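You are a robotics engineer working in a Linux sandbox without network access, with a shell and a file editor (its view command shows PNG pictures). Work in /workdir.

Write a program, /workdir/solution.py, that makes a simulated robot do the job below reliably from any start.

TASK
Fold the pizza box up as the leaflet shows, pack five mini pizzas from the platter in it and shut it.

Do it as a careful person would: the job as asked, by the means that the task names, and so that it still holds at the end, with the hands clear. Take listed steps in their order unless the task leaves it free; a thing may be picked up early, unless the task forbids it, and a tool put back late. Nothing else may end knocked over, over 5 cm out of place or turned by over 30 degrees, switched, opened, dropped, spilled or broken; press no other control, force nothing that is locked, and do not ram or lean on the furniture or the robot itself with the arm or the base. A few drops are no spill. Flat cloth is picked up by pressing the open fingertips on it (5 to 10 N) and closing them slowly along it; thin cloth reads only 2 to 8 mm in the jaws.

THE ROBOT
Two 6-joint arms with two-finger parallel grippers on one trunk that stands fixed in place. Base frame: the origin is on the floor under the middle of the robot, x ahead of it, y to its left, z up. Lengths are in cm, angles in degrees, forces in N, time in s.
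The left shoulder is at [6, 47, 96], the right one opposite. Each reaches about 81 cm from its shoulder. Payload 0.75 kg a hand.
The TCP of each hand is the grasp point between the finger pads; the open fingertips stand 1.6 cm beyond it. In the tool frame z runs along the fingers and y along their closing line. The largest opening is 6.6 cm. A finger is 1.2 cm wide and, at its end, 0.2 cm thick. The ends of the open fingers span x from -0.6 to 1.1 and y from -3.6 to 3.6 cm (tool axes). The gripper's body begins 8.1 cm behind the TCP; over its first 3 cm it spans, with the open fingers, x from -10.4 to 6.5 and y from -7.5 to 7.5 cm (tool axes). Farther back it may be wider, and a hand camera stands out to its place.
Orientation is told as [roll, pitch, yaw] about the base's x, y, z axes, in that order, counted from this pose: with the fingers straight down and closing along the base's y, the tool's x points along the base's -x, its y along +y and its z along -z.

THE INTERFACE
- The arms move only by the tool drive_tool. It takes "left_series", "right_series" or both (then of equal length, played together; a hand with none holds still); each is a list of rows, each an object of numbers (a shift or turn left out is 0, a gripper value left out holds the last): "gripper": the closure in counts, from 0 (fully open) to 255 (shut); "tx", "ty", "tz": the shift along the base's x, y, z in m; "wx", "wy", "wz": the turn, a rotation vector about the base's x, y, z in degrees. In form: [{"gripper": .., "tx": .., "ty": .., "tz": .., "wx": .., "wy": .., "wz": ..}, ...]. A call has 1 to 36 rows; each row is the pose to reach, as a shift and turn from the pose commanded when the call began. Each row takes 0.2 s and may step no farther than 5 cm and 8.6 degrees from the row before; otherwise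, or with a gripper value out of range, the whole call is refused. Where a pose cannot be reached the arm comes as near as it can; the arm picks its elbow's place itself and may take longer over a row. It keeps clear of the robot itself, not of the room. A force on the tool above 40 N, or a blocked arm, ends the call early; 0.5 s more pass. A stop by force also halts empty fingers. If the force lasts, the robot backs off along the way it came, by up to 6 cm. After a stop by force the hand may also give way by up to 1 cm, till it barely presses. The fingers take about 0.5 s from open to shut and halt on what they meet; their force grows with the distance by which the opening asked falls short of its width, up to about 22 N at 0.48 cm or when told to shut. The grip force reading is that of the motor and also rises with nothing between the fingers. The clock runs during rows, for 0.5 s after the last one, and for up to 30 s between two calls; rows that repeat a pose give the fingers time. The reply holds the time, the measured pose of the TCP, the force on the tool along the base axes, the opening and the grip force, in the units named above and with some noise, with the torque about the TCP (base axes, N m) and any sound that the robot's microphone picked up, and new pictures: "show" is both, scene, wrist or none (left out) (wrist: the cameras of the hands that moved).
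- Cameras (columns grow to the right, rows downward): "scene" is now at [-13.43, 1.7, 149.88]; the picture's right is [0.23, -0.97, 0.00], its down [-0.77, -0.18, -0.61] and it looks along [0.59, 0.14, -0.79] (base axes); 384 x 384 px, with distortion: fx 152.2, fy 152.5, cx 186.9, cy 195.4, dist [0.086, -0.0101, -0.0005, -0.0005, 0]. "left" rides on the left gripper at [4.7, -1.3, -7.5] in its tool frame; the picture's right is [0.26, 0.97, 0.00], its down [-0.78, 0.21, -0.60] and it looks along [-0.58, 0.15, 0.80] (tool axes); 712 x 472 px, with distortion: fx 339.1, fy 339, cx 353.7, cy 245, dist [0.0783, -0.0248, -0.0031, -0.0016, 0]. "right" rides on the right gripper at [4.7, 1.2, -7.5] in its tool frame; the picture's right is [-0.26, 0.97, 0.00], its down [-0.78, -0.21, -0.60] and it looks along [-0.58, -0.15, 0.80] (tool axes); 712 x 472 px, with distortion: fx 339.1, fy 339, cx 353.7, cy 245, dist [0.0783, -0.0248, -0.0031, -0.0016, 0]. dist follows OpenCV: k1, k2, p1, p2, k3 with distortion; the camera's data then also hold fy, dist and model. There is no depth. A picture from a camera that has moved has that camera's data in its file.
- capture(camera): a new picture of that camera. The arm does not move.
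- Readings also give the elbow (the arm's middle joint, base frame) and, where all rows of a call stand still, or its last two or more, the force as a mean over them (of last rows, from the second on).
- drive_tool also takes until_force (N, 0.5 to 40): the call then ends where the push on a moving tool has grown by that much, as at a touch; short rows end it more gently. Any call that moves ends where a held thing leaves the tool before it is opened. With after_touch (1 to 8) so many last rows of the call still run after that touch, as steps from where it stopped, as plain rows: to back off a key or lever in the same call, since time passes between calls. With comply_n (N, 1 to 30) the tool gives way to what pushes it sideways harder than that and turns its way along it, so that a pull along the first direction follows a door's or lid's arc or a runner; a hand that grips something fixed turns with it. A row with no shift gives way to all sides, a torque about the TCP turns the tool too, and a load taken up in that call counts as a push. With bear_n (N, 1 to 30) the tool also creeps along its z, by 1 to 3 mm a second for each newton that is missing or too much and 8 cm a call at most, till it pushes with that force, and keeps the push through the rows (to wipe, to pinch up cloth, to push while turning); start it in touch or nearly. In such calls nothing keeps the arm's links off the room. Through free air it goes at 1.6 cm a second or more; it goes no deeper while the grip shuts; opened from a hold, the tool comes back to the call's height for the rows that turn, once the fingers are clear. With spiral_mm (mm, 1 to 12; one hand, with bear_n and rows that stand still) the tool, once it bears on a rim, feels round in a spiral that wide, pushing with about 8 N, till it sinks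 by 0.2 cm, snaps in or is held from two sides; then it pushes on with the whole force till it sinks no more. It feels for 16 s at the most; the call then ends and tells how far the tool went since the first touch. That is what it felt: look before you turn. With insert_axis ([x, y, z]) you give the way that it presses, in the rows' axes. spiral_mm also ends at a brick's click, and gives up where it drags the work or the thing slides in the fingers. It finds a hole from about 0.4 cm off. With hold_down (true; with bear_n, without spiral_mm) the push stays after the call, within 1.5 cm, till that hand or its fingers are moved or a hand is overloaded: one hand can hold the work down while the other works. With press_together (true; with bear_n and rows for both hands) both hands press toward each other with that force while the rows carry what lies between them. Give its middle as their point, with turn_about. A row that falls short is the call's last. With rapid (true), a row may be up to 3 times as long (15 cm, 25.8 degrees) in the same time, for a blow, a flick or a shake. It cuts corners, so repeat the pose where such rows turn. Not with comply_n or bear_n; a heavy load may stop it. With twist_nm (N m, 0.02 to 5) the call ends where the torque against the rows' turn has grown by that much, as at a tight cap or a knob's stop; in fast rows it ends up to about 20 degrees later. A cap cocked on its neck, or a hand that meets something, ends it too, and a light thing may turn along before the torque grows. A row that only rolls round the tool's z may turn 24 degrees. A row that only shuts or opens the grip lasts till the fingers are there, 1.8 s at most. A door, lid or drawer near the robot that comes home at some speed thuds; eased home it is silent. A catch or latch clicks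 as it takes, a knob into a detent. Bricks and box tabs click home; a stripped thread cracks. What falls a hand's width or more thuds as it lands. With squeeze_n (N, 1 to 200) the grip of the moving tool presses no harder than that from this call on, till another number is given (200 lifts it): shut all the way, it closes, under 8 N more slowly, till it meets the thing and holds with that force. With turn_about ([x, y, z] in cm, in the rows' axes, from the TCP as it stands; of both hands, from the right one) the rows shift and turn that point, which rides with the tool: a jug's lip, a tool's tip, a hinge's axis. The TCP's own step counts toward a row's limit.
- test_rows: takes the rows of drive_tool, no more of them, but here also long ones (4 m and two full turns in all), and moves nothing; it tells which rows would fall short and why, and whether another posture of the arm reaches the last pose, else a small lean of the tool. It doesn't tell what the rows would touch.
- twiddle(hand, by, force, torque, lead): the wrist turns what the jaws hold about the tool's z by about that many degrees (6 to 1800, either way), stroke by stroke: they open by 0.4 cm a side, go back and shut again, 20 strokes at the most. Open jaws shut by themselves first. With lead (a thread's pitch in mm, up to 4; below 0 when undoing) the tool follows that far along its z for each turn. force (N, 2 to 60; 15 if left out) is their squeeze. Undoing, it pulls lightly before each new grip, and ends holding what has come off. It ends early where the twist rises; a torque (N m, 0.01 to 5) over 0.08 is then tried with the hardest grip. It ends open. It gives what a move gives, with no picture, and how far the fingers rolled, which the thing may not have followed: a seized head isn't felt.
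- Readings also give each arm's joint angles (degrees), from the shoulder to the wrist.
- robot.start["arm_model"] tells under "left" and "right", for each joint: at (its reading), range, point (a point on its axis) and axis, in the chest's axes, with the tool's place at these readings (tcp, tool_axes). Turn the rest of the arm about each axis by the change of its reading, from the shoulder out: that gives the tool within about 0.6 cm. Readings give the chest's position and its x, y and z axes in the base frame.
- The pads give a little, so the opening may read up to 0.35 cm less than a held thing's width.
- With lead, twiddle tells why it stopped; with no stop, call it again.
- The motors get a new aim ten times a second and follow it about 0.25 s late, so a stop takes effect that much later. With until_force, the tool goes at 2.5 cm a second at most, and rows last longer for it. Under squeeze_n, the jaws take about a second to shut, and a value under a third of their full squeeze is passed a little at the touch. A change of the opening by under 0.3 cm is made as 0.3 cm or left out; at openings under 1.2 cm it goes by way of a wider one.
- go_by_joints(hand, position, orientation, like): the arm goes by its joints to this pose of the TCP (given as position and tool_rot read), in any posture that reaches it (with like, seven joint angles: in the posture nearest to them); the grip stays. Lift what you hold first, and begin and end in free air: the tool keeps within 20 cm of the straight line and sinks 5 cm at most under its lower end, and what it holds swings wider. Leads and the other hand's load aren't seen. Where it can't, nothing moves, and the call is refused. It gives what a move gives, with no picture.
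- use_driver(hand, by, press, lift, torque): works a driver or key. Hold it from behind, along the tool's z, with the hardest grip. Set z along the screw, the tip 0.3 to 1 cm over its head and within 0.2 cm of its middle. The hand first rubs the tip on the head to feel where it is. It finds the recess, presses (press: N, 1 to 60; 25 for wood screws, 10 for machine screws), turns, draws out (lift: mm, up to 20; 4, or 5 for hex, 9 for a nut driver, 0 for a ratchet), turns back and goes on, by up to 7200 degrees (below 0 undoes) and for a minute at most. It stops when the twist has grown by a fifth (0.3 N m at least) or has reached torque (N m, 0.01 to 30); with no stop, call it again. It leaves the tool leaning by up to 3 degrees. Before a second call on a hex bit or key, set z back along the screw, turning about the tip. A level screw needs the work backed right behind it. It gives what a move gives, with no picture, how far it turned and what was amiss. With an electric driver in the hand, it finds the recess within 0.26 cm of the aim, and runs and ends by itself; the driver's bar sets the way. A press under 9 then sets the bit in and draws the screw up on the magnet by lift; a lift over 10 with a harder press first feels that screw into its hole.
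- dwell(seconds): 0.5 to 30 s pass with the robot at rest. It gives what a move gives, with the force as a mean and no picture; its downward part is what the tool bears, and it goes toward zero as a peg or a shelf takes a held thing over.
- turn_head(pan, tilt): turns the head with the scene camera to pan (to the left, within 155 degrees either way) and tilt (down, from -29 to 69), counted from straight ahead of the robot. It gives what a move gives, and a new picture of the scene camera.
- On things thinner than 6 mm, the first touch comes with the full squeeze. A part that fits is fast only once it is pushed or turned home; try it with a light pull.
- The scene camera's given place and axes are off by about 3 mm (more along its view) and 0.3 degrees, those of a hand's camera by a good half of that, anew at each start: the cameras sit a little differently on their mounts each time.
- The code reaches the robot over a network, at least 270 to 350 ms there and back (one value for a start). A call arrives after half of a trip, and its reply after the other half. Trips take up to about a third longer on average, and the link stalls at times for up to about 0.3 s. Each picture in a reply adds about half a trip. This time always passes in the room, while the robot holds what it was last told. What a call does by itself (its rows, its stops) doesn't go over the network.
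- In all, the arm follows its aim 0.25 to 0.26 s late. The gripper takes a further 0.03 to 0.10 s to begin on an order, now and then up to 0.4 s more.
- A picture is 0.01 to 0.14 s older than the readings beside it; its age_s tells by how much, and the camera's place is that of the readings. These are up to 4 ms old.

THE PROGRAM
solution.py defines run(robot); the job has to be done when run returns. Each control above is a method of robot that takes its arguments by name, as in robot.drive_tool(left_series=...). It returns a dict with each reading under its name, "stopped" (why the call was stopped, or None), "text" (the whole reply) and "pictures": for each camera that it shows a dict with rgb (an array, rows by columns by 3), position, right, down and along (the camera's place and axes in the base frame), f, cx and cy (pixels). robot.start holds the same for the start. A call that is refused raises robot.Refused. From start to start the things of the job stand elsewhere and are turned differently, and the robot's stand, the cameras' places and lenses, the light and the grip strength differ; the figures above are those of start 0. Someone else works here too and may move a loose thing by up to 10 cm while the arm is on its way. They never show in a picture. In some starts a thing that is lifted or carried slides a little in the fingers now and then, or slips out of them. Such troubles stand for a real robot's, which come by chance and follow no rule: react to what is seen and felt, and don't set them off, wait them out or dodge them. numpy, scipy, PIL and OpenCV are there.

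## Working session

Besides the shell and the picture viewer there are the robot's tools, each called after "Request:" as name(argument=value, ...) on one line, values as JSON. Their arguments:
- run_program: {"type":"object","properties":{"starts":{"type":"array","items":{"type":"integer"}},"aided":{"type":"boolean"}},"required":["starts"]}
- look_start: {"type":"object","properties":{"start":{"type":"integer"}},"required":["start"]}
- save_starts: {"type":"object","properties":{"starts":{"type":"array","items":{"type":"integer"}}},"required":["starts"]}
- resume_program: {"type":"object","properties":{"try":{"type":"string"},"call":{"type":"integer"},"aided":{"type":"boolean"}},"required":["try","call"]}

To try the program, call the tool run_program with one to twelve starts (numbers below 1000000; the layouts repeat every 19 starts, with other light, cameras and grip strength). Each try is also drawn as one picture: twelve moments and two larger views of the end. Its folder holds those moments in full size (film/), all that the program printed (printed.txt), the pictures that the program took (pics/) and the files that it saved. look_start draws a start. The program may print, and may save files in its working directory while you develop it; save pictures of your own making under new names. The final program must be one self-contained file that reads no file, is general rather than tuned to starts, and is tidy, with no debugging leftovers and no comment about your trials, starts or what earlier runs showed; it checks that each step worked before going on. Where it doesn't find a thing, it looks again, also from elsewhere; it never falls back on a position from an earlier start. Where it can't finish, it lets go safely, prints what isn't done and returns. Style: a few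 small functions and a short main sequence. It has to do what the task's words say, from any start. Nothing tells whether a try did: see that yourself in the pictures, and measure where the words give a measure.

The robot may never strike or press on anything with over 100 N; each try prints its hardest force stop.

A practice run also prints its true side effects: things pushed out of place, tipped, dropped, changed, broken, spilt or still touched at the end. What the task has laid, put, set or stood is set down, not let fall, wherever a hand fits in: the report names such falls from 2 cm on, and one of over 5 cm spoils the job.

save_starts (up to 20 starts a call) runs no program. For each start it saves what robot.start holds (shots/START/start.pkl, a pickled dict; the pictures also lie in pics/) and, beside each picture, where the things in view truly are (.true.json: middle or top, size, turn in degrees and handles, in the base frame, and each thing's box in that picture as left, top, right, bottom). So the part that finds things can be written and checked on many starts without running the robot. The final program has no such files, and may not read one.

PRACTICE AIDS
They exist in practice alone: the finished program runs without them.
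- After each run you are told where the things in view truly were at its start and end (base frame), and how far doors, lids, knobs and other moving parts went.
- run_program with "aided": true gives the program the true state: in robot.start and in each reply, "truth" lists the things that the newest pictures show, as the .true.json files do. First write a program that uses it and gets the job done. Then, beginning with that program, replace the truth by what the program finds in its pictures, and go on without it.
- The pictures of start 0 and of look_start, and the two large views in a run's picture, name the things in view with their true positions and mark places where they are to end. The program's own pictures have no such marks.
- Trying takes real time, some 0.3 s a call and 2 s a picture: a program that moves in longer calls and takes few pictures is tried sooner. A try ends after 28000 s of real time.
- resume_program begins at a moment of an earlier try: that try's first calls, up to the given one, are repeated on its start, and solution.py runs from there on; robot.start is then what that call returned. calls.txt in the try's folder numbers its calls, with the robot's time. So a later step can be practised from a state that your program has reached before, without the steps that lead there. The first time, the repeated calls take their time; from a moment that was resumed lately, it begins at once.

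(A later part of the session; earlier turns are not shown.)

```bash
cd /workdir; ls; wc -l src/* dev/*.py
```

```text
dev
pics
runs
shots
solution.py
src
start0
tmp
   281 src/a_arm.py
   308 src/b_see.py
    21 dev/an1.py
    19 dev/an2.py
    33 dev/an3.py
    32 dev/an4.py
    20 dev/an5.py
    18 dev/an6.py
    19 dev/an7.py
   148 dev/arm.py
    14 dev/body.py
    80 dev/box.py
    19 dev/cam.py
   161 dev/devlib.py
    36 dev/exp1.py
    14 dev/exp10.py
    14 dev/exp11.py
    18 dev/exp12.py
    14 dev/exp13.py
    13 dev/exp14.py
     6 dev/exp15.py
    14 dev/exp16.py
    13 dev/exp17.py
    10 dev/exp18.py
    16 dev/exp19.py
    16 dev/exp2.py
    13 dev/exp20.py
     8 dev/exp21.py
    15 dev/exp22.py
     4 dev/exp23.py
    14 dev/exp24.py
     3 dev/exp25.py
    18 dev/exp3.py
    18 dev/exp4.py
    52 dev/exp5.py
    45 dev/exp6.py
    27 dev/exp7.py
    55 dev/exp8.py
    11 dev/exp9.py
    23 dev/geo0.py
    41 dev/kin.py
    25 dev/logrobot.py
    15 dev/mont.py
   252 dev/prim.py
    12 dev/rd.py
    36 dev/rect0.py
     8 dev/t_scene.py
    85 dev/track.py
  2137 total
```

```bash
cd /workdir; cat src/a_arm.py
```

```text
"""Fold a pizza box from its flat blank, pack five mini pizzas in it and shut it.

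Lengths are in cm, forces in N, angles in degrees; joint vectors are in radians.
The box's own axes are u (across), v (from the front wall to the lid) and z (up).
"""
import cv2
import numpy as np
from scipy.optimize import least_squares
from scipy.spatial.transform import Rotation

UP = np.array([0.0, 0.0, 1.0])
NO_PUSH = np.zeros(3)


class Trouble(Exception):
    """A step did not go as planned."""


# ---------------------------------------------------------------- rotations

def rz(a):
    c, s = np.cos(a), np.sin(a)
    return np.array([[c, -s, 0], [s, c, 0], [0, 0, 1.0]])


def ry(a):
    c, s = np.cos(a), np.sin(a)
    return np.array([[c, 0, s], [0, 1.0, 0], [-s, 0, c]])


def rotvec(turn):
    return Rotation.from_matrix(turn).as_rotvec()


def rotation(vector):
    return Rotation.from_rotvec(vector).as_matrix()


def cos_sin(degrees):
    return np.cos(np.radians(degrees)), np.sin(np.radians(degrees))


def heading(v):
    return np.degrees(np.arctan2(v[1], v[0]))


def wrapped(degrees):
    return (degrees + 180) % 360 - 180


def steps(first, last, size):
    """Values after first, up to last, no more than size apart."""
    return np.linspace(first, last, int(abs(last - first) / size) + 2)[1:]


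# ---------------------------------------------------------------- the arms

DOWN = np.diag([-1.0, 1.0, -1.0])
OPEN = 6.6
TIP = 1.6
UPPER_ARM, FOREARM, HAND, ELBOW_BEND = 30.594, 30.0, 19.97, np.radians(11.31)
LIMITS = np.radians([[-175, 175], [-104, 70], [2, 178], [-175, 175], [-105, 126], [-175, 175]])
GIVE = np.radians([0.75, 0.15, 0.15, 0.8, 0.4, 0.0]) / 100
ERROR_SIZE = np.r_[np.radians([1, 1, 1, 2.5, 2.5, 2.5]), [0.2] * 3, np.radians([0.2, 0.2, 0.2, 0.1, 0.5])]


def pointing(azimuth, tilt, roll=0.0):
    """Tool axes with the fingers leaning by tilt from straight down toward azimuth."""
    return rz(np.radians(azimuth)) @ ry(-np.radians(tilt)) @ rz(np.radians(roll)) @ DOWN


class Arm:
    """Kinematics of one arm, with the errors of its readings and the sag of its soft joints.

    error holds six joint offsets, the shift and turn of the hand camera, and two bends under weight.
    """

    def __init__(self, name, reply):
        self.name, self.sign = name, 1.0 if name == 'right' else -1.0
        self.shoulder = np.array([6.0, -47.0 * self.sign, 96.0])
        self.error, self.softness, self.lags = np.zeros(14), np.ones((2, 6)), []
        self.gap = OPEN
        self.read(reply)
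        self.halt()

    def read(self, reply):
        rough = np.radians(np.delete(reply[self.name + '_joint angles'], 2))
        axes = Rotation.from_euler('xyz', reply[self.name + '_tool_rot'], degrees=True).as_matrix() @ DOWN
        fine = self.inverse(np.array(reply[self.name + '_position']), axes, rough)
        self.q = rough if fine is None or np.abs(fine - rough).max() > 0.02 else fine
        self.width = reply[self.name + '_grip_width']

    def halt(self):
        """Take the present place as the goal; the commanded pose is then known only roughly."""
        self.goal, self.way, self.push, self.adrift = self.q.copy(), np.zeros(6), NO_PUSH, True
        self.command = self.forward(self.q + self.lead(self.q))

    def chain(self, q):
        """TCP, tool axes, and the axis and place of each joint."""
        s = self.sign
        waist = rz(s * q[0])
        elbow = self.shoulder + waist @ ry(q[1] + ELBOW_BEND)[:, 2] * UPPER_ARM
        fore = waist @ ry(q[1] + q[2])
        wrist = elbow + fore[:, 2] * FOREARM
        rolled = fore @ rz(s * q[3])
        axes = rolled @ ry(q[4]) @ rz(s * q[5])
        hinges = np.array([s * UP, waist[:, 1], waist[:, 1], s * fore[:, 2], rolled[:, 1], s * axes[:, 2]])
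        return wrist + axes[:, 2] * HAND, axes, hinges, np.array([self.shoulder] * 2 + [elbow] + [wrist] * 3)

    def forward(self, q):
        return self.chain(q)[:2]

    def inverse(self, p, axes, near):
        w = p - axes[:, 2] * HAND - self.shoulder
        span = np.linalg.norm(w)
        if span > UPPER_ARM + FOREARM - 0.05:
            return None
        waist = np.arctan2(w[1], w[0])
        elbow = np.arccos(np.clip((span ** 2 - UPPER_ARM ** 2 - FOREARM ** 2) / (2 * UPPER_ARM * FOREARM), -1, 1))
        upper = np.arctan2(np.hypot(w[0], w[1]), w[2]) - np.arctan2(FOREARM * np.sin(elbow), UPPER_ARM + FOREARM * np.cos(elbow))
        m = (rz(waist) @ ry(upper + elbow)).T @ axes
        rolls, pitch = np.arctan2([m[1, 2], m[2, 1]], [m[0, 2], -m[2, 0]]), np.arccos(np.clip(m[2, 2], -1, 1))
        postures = []
        for flip in (0, 1):
            a, b = self.sign * ((rolls + flip * np.pi + np.pi) % (2 * np.pi) - np.pi)
            postures.append(np.array([self.sign * waist, upper - ELBOW_BEND, elbow + ELBOW_BEND, a, pitch * (1 - 2 * flip), b]))
        return postures[0] if near is None else min(postures, key=lambda q: np.abs(q - near).sum())

    def weight(self, q):
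        """Torque of the arm's own weight at each joint, in N m."""
        _, axes, hinges, places = self.chain(q)
        torque = np.zeros(6)
        for mass, centre, joints in ((0.8, (places[1] + places[2]) / 2, 2), (0.9, places[2] * 0.45 + places[3] * 0.55, 3),
                                     (0.75, places[3] + axes[:, 2] * 8, 6)):
            arm = centre - places
            torque[:joints] += mass * 0.0981 * (hinges[:, 1] * arm[:, 0] - hinges[:, 0] * arm[:, 1])[:joints]
        return torque

    def offset(self, q):
        """True joint angles less their readings."""
        torque = self.weight(q)
        return self.error[:6] + [0, 0, self.error[12] * (torque[2] - 3.3), 0, self.error[13] * torque[4], 0]

    def pose(self, q):
        """The true TCP and tool axes at the readings q."""
        return self.forward(q + self.offset(q))

    def solve(self, p, axes, near=None):
        """The readings at which the tool truly has this pose."""
        q = self.inverse(p, axes, near)
        if q is None or np.any(q < LIMITS[:, 0]) or np.any(q > LIMITS[:, 1]):
            raise Trouble('the %s hand cannot reach %s' % (self.name, np.round(p)))
        return q - self.offset(q)

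    def camera(self, picture, q):
        """The true axes and place of the hand camera in a picture taken at the readings q."""
        (p0, axes0), (p1, axes1), (axes, eye) = self.forward(q), self.pose(q), camera_of(picture)
        return axes1 @ rotation(self.error[9:12]) @ axes0.T @ axes, p1 + axes1 @ (axes0.T @ (eye - p0) + self.error[6:9])

    def sag_and_friction(self, q):
        torque = self.weight(q)
        return np.radians([-0.148 * torque * [0, 1, 1, 0, 0, 0],
                           self.way * (np.abs(torque) * [0, 0.112, 0.125, 0, 0, 0] + [0.1, 0, 0, 0.2, 0.19, 0.2])])

    def lead(self, q):
        """How far the command has to run ahead for the joints to come to rest at q."""
        return (self.sag_and_friction(q) * self.softness).sum(0)

    def strain(self, q, push):
        """The further lead that makes the fingertips push with this force."""
        p, axes, hinges, places = self.chain(q)
        return GIVE * (np.cross(hinges, p + axes[:, 2] * TIP - places) @ push)

    def learn_softness(self):
        """Refit the sag and friction of shoulder and elbow from a free move that has just ended."""
        self.lags.append((self.sag_and_friction(self.goal), self.inverse(*self.command, self.goal) - self.q))
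        for j in (1, 2):
            model = np.array([parts[:, j] for parts, _ in self.lags]) / np.radians(0.2)
            found = np.array([lag[j] for _, lag in self.lags]) / np.radians(0.2)
            self.softness[:, j] = np.linalg.solve(model.T @ model + 25 * np.eye(2), model.T @ found + 25)

    def aim(self, q, gap, push):
        """Make q the goal; gives the pose and gap to command for it."""
        strain = self.strain(q, push)
        moved = q + strain - self.goal - self.strain(self.goal, self.push)
        self.way = np.clip(self.way + moved / np.radians(0.12), -1, 1)
        if push[2] < -9:
            self.way[1:3] = np.sign(strain[1:3])
        self.goal, self.push, self.gap = q, push, self.gap if gap is None else gap
        return (*self.forward(q + self.lead(q) + strain), self.gap)

    def line(self, poses, step=1.0, turn=5.0, start=None):
        """A plan of rows (joints, gap, push) along straight lines through poses (TCP, axes, gap, push)."""
        q, push0 = (self.goal, self.push) if start is None else (start, NO_PUSH)
        (p0, axes0), plan = self.pose(q), []
        for p, axes, gap, push in poses:
            spin = rotvec(axes @ axes0.T)
            count = max(np.linalg.norm(p - p0) / step, np.linalg.norm(push - push0) / 8, np.degrees(np.linalg.norm(spin)) / turn)
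            for s in np.linspace(0, 1, int(count - 1e-3) + 2)[1:]:
                before, q = q, self.solve(p0 + (p - p0) * s, rotation(spin * s) @ axes0, q)
                if np.abs(q - before).max() > 0.5:
                    raise Trouble('the %s wrist would flip near %s' % (self.name, np.round(p)))
                plan.append((q, gap, push0 + (push - push0) * s))
            p0, axes0, push0 = p, axes, push
        return plan

    def swing(self, q1, gap, start=None):
        """A plan of rows that turns all joints evenly to q1."""
        q0 = self.goal if start is None else start
        poses = [self.forward(q0 + (q1 - q0) * s) for s in np.linspace(0, 1, 11)]
        count = 10 * max(max(np.linalg.norm(a[0] - b[0]) / 2.8, np.degrees(np.linalg.norm(rotvec(a[1] @ b[1].T))) / 6)
                         for a, b in zip(poses, poses[1:]))
        return [(q0 + (q1 - q0) * s, gap, NO_PUSH) for s in np.linspace(0, 1, int(count) + 2)[1:]]


class Rig:
    """Sends plans to the robot and keeps track of what each arm was told."""

    def __init__(self, robot):
        self.robot, self.heard = robot, ''
        self.arms = self.left, self.right = Arm('left', robot.start), Arm('right', robot.start)

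    def note(self, reply):
        for arm in self.arms:
            arm.read(reply)
        self.heard += ''.join(line for line in reply['text'].split('\n') if line.startswith('heard'))
        return reply

    def jump(self, arm, p, axes):
        """Go through free air to a pose as it reads; this fixes the commanded pose exactly."""
        angles = Rotation.from_matrix(axes @ DOWN).as_euler('xyz', degrees=True)
        self.note(self.robot.go_by_joints(hand=arm.name, position=list(map(float, p)), orientation=angles.tolist()))
        arm.halt()
        arm.command, arm.adrift = (np.array(p, float), axes), False

    def play(self, plans, show='none', **options):
        """Play the plans of one or both arms together; gives the last reply."""
        rows, done = self.rows(plans), 0
        for _ in range(len(rows) // 36 + 8):
            part = rows[done:done + 36]
            series = {arm.name + '_series': [self.row(arm, *row[arm]) for row in part] for arm in plans}
            reply = self.note(self.robot.drive_tool(**series, show=show if done + 36 >= len(rows) else 'none', **options))
            for arm in plans:
                arm.command = part[-1][arm][:2]
                arm.adrift |= 'out of reach' in reply['text']
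            done += self.resume(reply['stopped'], plans) if reply['stopped'] else len(part)
            if done >= len(rows):
                return reply
        raise Trouble('the move kept being stopped')

    def resume(self, why, plans):
        """After a stop: the number of rows done. Card that springs from the fingers is no reason to give up."""
        harmless = 'left the tool' in why
        for arm in self.arms:
            goal = arm.goal, arm.way, arm.push
            arm.halt()
            if harmless and arm in plans:
                arm.goal, arm.way, arm.push = goal
        if not harmless:
            raise Trouble(why)
        return int(why.split('row ')[1].split()[0]) - 1

    @staticmethod
    def rows(plans):
        """The poses to command, split where one row would step too far."""
        was, rows = {arm: arm.command for arm in plans}, []
        for i in range(max(map(len, plans.values()))):
            now = {arm: arm.aim(*plan[min(i, len(plan) - 1)]) for arm, plan in plans.items()}
            change = {arm: (now[arm][0] - was[arm][0], rotvec(now[arm][1] @ was[arm][1].T)) for arm in plans}
            count = max(max(np.linalg.norm(shift) / 4.8, np.linalg.norm(spin) / 0.145) for shift, spin in change.values())
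            rows += [{arm: (was[arm][0] + shift * s, rotation(spin * s) @ was[arm][1], now[arm][2]) for arm, (shift, spin) in change.items()}
                     for s in np.linspace(0, 1, int(count) + 2)[1:]]
            was = now
        return rows

    @staticmethod
    def row(arm, p, axes, gap):
        values = np.clip(255 * (1 - gap / OPEN), 0, 255), *(p - arm.command[0]) / 100, *np.degrees(rotvec(axes @ arm.command[1].T))
        return dict(zip(('gripper', 'tx', 'ty', 'tz', 'wx', 'wy', 'wz'), map(float, values)))
```

```bash
cd /workdir; cat src/b_see.py
```

```text
# ---------------------------------------------------------------- the box

CARD = 0.3
TABLE = 74.0


def mirrored(points):
    return points + [(-u, v) for u, v in points[::-1]]


def make_panels():
    """name: (parent, a point of the crease, direction from the crease outward, outline), all in the flat blank."""
    panels = {
        'base': (None, (0, 0), (0, 0), mirrored([(9.65, -10.16), (9.65, 10.16)])),
        'front': ('base', (0, -10.16), (0, -1), mirrored([(9.75, -14.96), (9.75, -10.16)])),
        'top': ('front', (0, -14.96), (0, -1), mirrored([(9.3, -15.64), (9.3, -14.96)])),
        'inner': ('top', (0, -15.64), (0, -1), mirrored([(9.2, -20.2), (9.3, -15.64)])),
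        'back': ('base', (0, 10.16), (0, 1), mirrored([(9.65, 10.16), (9.65, 14.96)])),
        'lid': ('back', (0, 14.96), (0, 1), mirrored([(9.2, 14.96), (9.2, 34.3)])),
        'flap': ('lid', (0, 34.3), (0, 1), mirrored([(8.75, 34.3), (7.6, 38.4)]))}
    for s, k in ((-1, '-'), (1, '+')):
        for name, parent, crease, out, outline in (
                ('side', 'base', (9.65, 0), (1, 0), [(9.65, -9.83), (14.45, -9.83), (14.45, 9.83), (9.65, 9.83)]),
                ('front ear', 'side' + k, (0, -9.83), (0, -1), [(9.95, -15.75), (13.1, -15.75), (14.3, -13.95), (14.3, -9.83), (9.95, -9.83)]),
                ('back ear', 'side' + k, (0, 9.83), (0, 1), [(9.95, 9.83), (14.3, 9.83), (14.3, 13.5), (13.2, 15.35), (9.95, 15.35)]),
                ('wing', 'lid', (9.2, 26), (1, 0), [(9.2, 15.5), (10.4, 15.85), (11.5, 16.8), (12.4, 18.2), (13.15, 20.1), (13.15, 32.3), (9.2, 33.7)])):
            panels[name + k] = (parent, (s * crease[0], crease[1]), (s * out[0], out[1]), [(s * u, v) for u, v in outline[::s]])
    return panels


PANELS = make_panels()
NAMES = list(PANELS)
OUTLINES = [np.array(panel[3], float) for panel in PANELS.values()]
EDGES = [np.roll(outline, -1, 0) - outline for outline in OUTLINES]
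OUTWARD = [np.c_[e[:, 1], -e[:, 0]] / np.linalg.norm(e, axis=1, keepdims=True) for e in EDGES]


def make_samples():
    """Points on the panels' outlines and on the two slots: panel, u, v, outward u, outward v, is a slot."""
    samples = [(0, s * u, -9.55, 0, 1, 1) for s in (-1, 1) for u in np.linspace(3.8, 6.8, 8)]
    for i in range(len(NAMES)):
        for corner, edge, out in zip(OUTLINES[i], EDGES[i], OUTWARD[i]):
            count = max(1, round(np.linalg.norm(edge) / 0.6))
            samples += [(i, *(corner + edge * (k + 0.5) / count), *out, 0) for k in range(count)]
    return np.array(samples)


SAMPLES = make_samples()


def flat(v):
    return np.array([v[0], v[1], 0.0])


def family(names):
    """Indices of these panels and of all that hang on them."""
    names = set(names)
    for name, panel in PANELS.items():
        if panel[0] in names:
            names.add(name)
    return [NAMES.index(name) for name in names]


class Box:
    """Where the box is and how far each crease is folded."""

    def __init__(self, place, yaw, angles=None):
        self.place, self.yaw = np.array(place, float), wrapped(yaw)
        self.angles = dict(dict.fromkeys(NAMES[1:], 0.0), **(angles or {}))
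        self.axes = rz(np.radians(yaw))

    def but(self, shift=(0, 0), turn=0.0, angles=None):
        return Box(self.place + flat(shift), self.yaw + turn, {**self.angles, **(angles or {})})

    def world(self, p):
        return self.place + np.asarray(p, float) @ self.axes.T

    def local(self, p):
        return (p - self.place) @ self.axes

    def frames(self):
        """For each panel, the turn and shift that take points of the flat blank to the base frame."""
        turns, shifts = [self.axes], [self.place + UP * CARD / 2]
        for name, (parent, crease, out, _) in list(PANELS.items())[1:]:
            (c, s), e, h, i = cos_sin(self.angles[name]), flat(out), flat(crease), NAMES.index(parent)
            fold = np.eye(3) + (c - 1) * (np.outer(e, e) + np.outer(UP, UP)) + s * (np.outer(UP, e) - np.outer(e, UP))
            turns.append(turns[i] @ fold)
            shifts.append(shifts[i] + turns[i] @ (h - fold @ h))
        return np.array(turns), np.array(shifts)

    def point(self, name, p):
        """A point of a panel, given as in the flat blank, in the box's own axes."""
        return self.local(carry(self.frames(), [NAMES.index(name)], [p])[0])


def carry(frames, panels, points):
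    return np.einsum('nij,nj->ni', frames[0][panels], points) + frames[1][panels]


def first_hit(frames, eye, points):
    """The nearest panel on each ray from eye through a point (or -1), and the share of the way to the point."""
    nearest, which = np.full(len(points), np.inf), np.full(len(points), -1)
    for i, (turn, shift) in enumerate(zip(*frames)):
        start, ray = (eye - shift) @ turn, (points - eye) @ turn
        share = -start[2] / np.where(np.abs(ray[:, 2]) < 1e-9, 1e-9, ray[:, 2])
        outside = (start[:2] + share[:, None] * ray[:, :2]) @ OUTWARD[i].T - (OUTLINES[i] * OUTWARD[i]).sum(1)
        hit = (share > 0) & (share < nearest) & (outside.max(1) < 0.17)
        nearest[hit], which[hit] = share[hit], i
    return which, nearest


# ---------------------------------------------------------------- seeing

SILHOUETTE, OVERLAP, SLOT, CREASE = range(4)
CELL = 0.5
GRID = np.stack(np.meshgrid(np.arange(-20, 100, CELL), np.arange(-80, 110, CELL), indexing='ij'), -1)


def camera_of(picture):
    u, _, v = np.linalg.svd(np.array([picture['right'], picture['down'], picture['along']]).T)
    return u @ v, np.array(picture['position'], float)


def unit(v):
    return v / (np.linalg.norm(v, axis=-1, keepdims=True) + 1e-9)


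class View:
    """A picture and the pose of its camera. Its layers are tan-ness, log brightness and 'not the robot'."""

    def __init__(self, picture, axes, eye):
        self.picture, self.axes, self.eye = picture, axes, eye
        rgb = cv2.GaussianBlur(picture['rgb'].astype(np.float32), (0, 0), 0.8)
        total = rgb.sum(2) + 25
        tan, bright = (rgb[..., 0] - rgb[..., 2]) / total, np.percentile(total, 85)
        self.grey = np.percentile(tan[total > 0.7 * bright], 10)
        robot = (total < 0.45 * bright) & (tan < self.grey + 0.06) | (total < 0.17 * bright)
        self.layers = np.dstack([tan, np.log(total), ~robot]).astype(np.float32)

    def project(self, points, nudge=np.zeros(6)):
        """Pixels of points; nudge turns and shifts the camera. Points outside its field go far off."""
        c, pic = (points - self.eye - nudge[3:]) @ rotation(nudge[:3]) @ self.axes, self.picture
        x, y = c[..., 0] / np.maximum(c[..., 2], 0.01), c[..., 1] / np.maximum(c[..., 2], 0.01)
        r2 = np.minimum(x * x + y * y, 3.0)
        k1, k2, p1, p2, k3 = pic['dist']
        gain = 1 + r2 * (k1 + r2 * (k2 + r2 * k3))
        return np.stack([pic['f'] * (x * gain + 2 * p1 * x * y + p2 * (r2 + 2 * x * x)) + pic['cx'],
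                         pic['fy'] * (y * gain + 2 * p2 * x * y + p1 * (r2 + 2 * y * y)) + pic['cy']], -1)

    def from_above(self, image, height, grid=GRID):
        """The image laid on a level plane."""
        pixels = self.project(np.dstack([grid, np.full(grid.shape[:2], height)])).clip(-9, 9999).astype(np.float32)
        return cv2.remap(image, pixels[..., 0], pixels[..., 1], cv2.INTER_LINEAR)


def visible_edges(view, box, nudge=np.zeros(6)):
    """The samples of the box's outline that the view should show: their panel, point, pixel, normal and kind."""
    frames, eye = box.frames(), view.eye + nudge[3:]
    panel, slot = SAMPLES[:, 0].astype(int), SAMPLES[:, 5] > 0
    point = np.c_[SAMPLES[:, 1:3], np.zeros(len(panel))]
    out, face = np.einsum('nij,nj->ni', frames[0][panel, :, :2], SAMPLES[:, 3:5]), frames[0][panel, :, 2]
    along, ray = np.cross(face, out), unit(carry(frames, panel, point) - eye)
    across = unit(np.cross(along, ray))
    across *= np.where((across * out).sum(1) < 0, -1, 1)[:, None]
    facing = (face * ray).sum(1)
    point[:, 2] = CARD / 2 * np.where(slot, -np.sign(facing), np.sign((across * face).sum(1)))
    place = carry(frames, panel, point)
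    inside, (beyond, share), farther = first_hit(frames, eye, place - across * 0.4)[0], \
        first_hit(frames, eye, place + across * 0.45), first_hit(frames, eye, place + across * 0.9)[0]
    depth = (share - 1) * np.linalg.norm(place - eye, axis=1)
    level = (beyond >= 0) & (np.abs(depth) < 0.5) & ((frames[0][beyond, :, 2] * face).sum(1) > 0.94)
    kind = np.select([slot, level, (beyond < 0) & (farther < 0)], [SLOT, CREASE, SILHOUETTE], OVERLAP)
    pixel = view.project(place, nudge)
    normal = unit(view.project(place + along * 0.1, nudge) - pixel)[:, ::-1] * [1, -1]
    normal *= np.sign((normal * (view.project(place + across * 0.1, nudge) - pixel)).sum(1))[:, None]
    seen = (inside == panel) & (np.abs(facing) > 0.12) & ((kind != OVERLAP) | (beyond >= 0) & (depth > -0.8))
    seen &= (pixel > 3).all(1) & (pixel < np.array(view.layers.shape[1::-1]) - 4).all(1)
    return panel[seen], point[seen], pixel[seen], normal[seen], kind[seen]


def match_edges(view, pixel, normal, kind, reach):
    """Seek each edge along its normal: how many pixels off it lies, how strong it is, and whether it is in sight."""
    span = np.arange(-reach - 8, reach + 9, dtype=np.float32)
    at = (pixel[:, None] + normal[:, None] * span[None, :, None]).astype(np.float32)
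    tan, light, clear = cv2.remap(view.layers, at[..., 0], at[..., 1], cv2.INTER_LINEAR).transpose(2, 0, 1)
    middle = np.arange(8, len(span) - 8)

    def mean(layer, first, last):
        return np.mean([layer[:, middle + k] for k in range(first, last + 1)], 0)

    in_sight = np.minimum(mean(clear, -7, -3), mean(clear, 3, 7)) > 0.7
    step = (mean(tan, -3, -1) - mean(tan, 1, 3)) / 0.05 * np.clip((mean(tan, -7, -4) - mean(tan, 4, 7)) / 0.07, 0, 1)
    shade = np.abs(mean(light, -2, -1) - mean(light, 1, 2)) / 0.05
    slit = (np.minimum(mean(tan, -8, -6), mean(tan, 6, 8)) - mean(tan, -3, 3)) / 0.02
    groove = (np.minimum(mean(light, -8, -5), mean(light, 5, 8)) - mean(light, -2, 2)) / 0.03
    score = np.choose(kind[:, None], [step, shade, slit, groove]) * in_sight
    best = np.argmax(np.minimum(score, 4 + 0.2 * score) * (1 - 0.4 * (span[middle] / (reach + 1)) ** 2), 1).clip(1, len(middle) - 2)
    a, b, c = (score[np.arange(len(best)), best + k] for k in (-1, 0, 1))
    fine = np.clip(0.5 * (a - c) / np.minimum(a - 2 * b + c, -1e-6), -0.5, 0.5)
    return span[middle][best] + fine, b * (b >= np.maximum(a, c)), in_sight[:, reach]


class Fit:
    """Lays the box on a view. The unknowns: a nudge of the camera (6), of the box (3) and of the free creases."""

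    def __init__(self, view, box, camera, pose, creases, reaches, ignore=()):
        self.view, self.start, self.creases = view, box, list(creases)
        self.prior = np.r_[[np.radians(camera[0])] * 3, [camera[1]] * 3, pose[0], pose[0], pose[1], list(creases.values())]
        self.x, self.agreement, self.count = np.zeros(len(self.prior)), 0.0, 0
        self.covariance = np.diag(self.prior ** 2)
        for reach in reaches:
            self.refine(reach, family(ignore))
        self.box, self.nudge = self.box_at(self.x), self.x[:6]

    def box_at(self, x):
        return self.start.but(x[6:8], x[8], {n: self.start.angles[n] + d for n, d in zip(self.creases, x[9:])})

    def refine(self, reach, ignore):
        edges = visible_edges(self.view, self.box_at(self.x), self.x[:6])
        kinds = [SILHOUETTE] if reach > 16 else [SILHOUETTE, SLOT] if reach > 8 else range(4)
        use = np.isin(edges[4], kinds) & ~np.isin(edges[0], ignore)
        if use.sum() < 10:
            self.agreement, self.count = 0.0, 0
            return
        panel, point, pixel, normal, kind = (e[use] for e in edges)
        off, strength, in_sight = match_edges(self.view, pixel, normal, kind, reach)

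        def misses(x):
            return ((self.view.project(carry(self.box_at(x).frames(), panel, point), x[:6]) - pixel) * normal).sum(1) - off

        x0, miss0 = self.x, misses(self.x)
        slope = np.array([(misses(x0 + d) - miss0) / d.sum() for d in np.diag(self.prior * 1e-3)]).T
        trust = (strength > 1) * np.array([1, 0.4, 1, 0.4])[kind] / (2.5 + reach / 5) ** 2
        for scale in np.maximum(reach / np.array([1, 2, 4, 4, 6, 6]), 1):
            miss = miss0 + slope @ (self.x - x0)
            weight = trust / (1 + (miss / scale) ** 2) ** 2
            self.covariance = np.linalg.inv(slope.T @ (slope * weight[:, None]) + np.diag(self.prior ** -2))
            self.x = self.x - self.covariance @ (slope.T @ (weight * miss) + self.x / self.prior ** 2)
        expected = slope[in_sight & (kind == SILHOUETTE), 6:9]
        found = slope[in_sight & (kind == SILHOUETTE) & (strength > 1) & (np.abs(miss) < 2.2), 6:9]
        self.count = len(found)
        self.agreement = np.linalg.eigvals(np.linalg.solve(expected.T @ expected + np.diag([200, 200, 8]), found.T @ found)).real.min()

    @property
    def good(self):
        """Whether enough of the outline was found, for every way in which the box could be off."""
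        return self.count >= 25 and self.agreement > 0.35


def scan_crease(view, box, name, low, high, nudge):
    """The angle of one crease at which its panels' edges lie best on the picture."""
    def evidence(angle):
        panel, _, pixel, normal, kind = visible_edges(view, box.but(angles={name: angle}), nudge)
        mine = np.isin(panel, family([name])) & (kind != CREASE)
        if not mine.any():
            return 0.0
        off, strength, in_sight = match_edges(view, pixel[mine], normal[mine], kind[mine], 4)
        found = np.clip(strength / 2, 0, 1) * np.exp(-(off / 2.5) ** 2)
        return (np.where(kind[mine] == SILHOUETTE, found - 0.4, 0.6 * found - 0.2) * in_sight).sum()

    return max(np.arange(low, high + 0.1, 2.0), key=lambda a: evidence(a) - ((a - box.angles[name]) / 30) ** 2)


def track(view, box, unsure):
    """Refit the box in a hand camera's view; unsure gives the range of each crease that may have moved."""
    loose = {name: 1.5 for name, angle in box.angles.items() if angle and name not in unsure}
    fits = [Fit(view, box, (0.1, 0.05), (1.5, 5), {}, reaches, unsure) for reaches in ((12, 6, 4), (40, 24, 12, 6, 4))]
    fit = max(fits, key=lambda f: f.count)
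    box = fit.box
    for name, (low, high) in unsure.items():
        box = box.but(angles={name: scan_crease(view, box, name, low, high, fit.nudge)})
    return Fit(view, box, (0.1, 0.05), (0.5, 2), {**loose, **dict.fromkeys(unsure, 5.0)}, (6, 4, 4))


def card_map(view):
    """The table from above: 1 where it looks like card, -1 where it is bare, 0 where it is hidden."""
    tan, light, clear = view.from_above(view.layers, TABLE + CARD).transpose(2, 0, 1)
    near = (clear > 0.9) & (np.abs(GRID - [42, 5]) < [20, 50]).all(-1)
    bare = np.percentile(tan[near & (light > np.median(light[near]) - 0.1)], 25)
    return (np.clip((tan - bare - 0.065) / 0.03, -1, 1) * (clear > 0.5)).astype(np.float32)


def shadow(box, eye, margin=0.0):
    """The box as seen from eye, on a square of grid cells round its place."""
    half, frames = 90, box.frames()
    image = np.zeros((2 * half + 1, 2 * half + 1), np.uint8)
    for i, outline in enumerate(OUTLINES):
        corners = carry(frames, [i] * len(outline), np.c_[outline, np.zeros(len(outline))])
        corners = eye + (corners - eye) * ((TABLE + CARD - eye[2]) / (corners[:, 2:] - eye[2]))
        cells = np.round(((corners - box.place)[:, 1::-1] / CELL + half) * 16).astype(np.int32)
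        cv2.fillPoly(image, [cells], 1, shift=4)
    size = 2 * int(margin / CELL) + 1
    return cv2.dilate(image, cv2.getStructuringElement(cv2.MORPH_ELLIPSE, (size, size))).astype(np.float32)


def find_box(view, box, yaws, within):
    """The poses, best first, at which the box's shape fits the scene picture, no farther than within from box."""
    seen, found = card_map(view), []
    allowed = np.linalg.norm(GRID - box.place[:2], axis=-1) < within
    for yaw in yaws:
        turned = Box(box.place, yaw, box.angles)
        inner, outer = shadow(turned, view.eye), shadow(turned, view.eye, 2.5)
        score = np.where(allowed, cv2.filter2D(seen, -1, inner - 1.5 * (outer - inner), borderType=cv2.BORDER_CONSTANT), -np.inf)
        cell = np.unravel_index(score.argmax(), score.shape)
        found.append((score[cell] / inner.sum(), Box([*GRID[cell], box.place[2]], yaw, box.angles)))
    return [b for score, b in sorted(found, key=lambda f: -f[0]) if score > 0.3]
```

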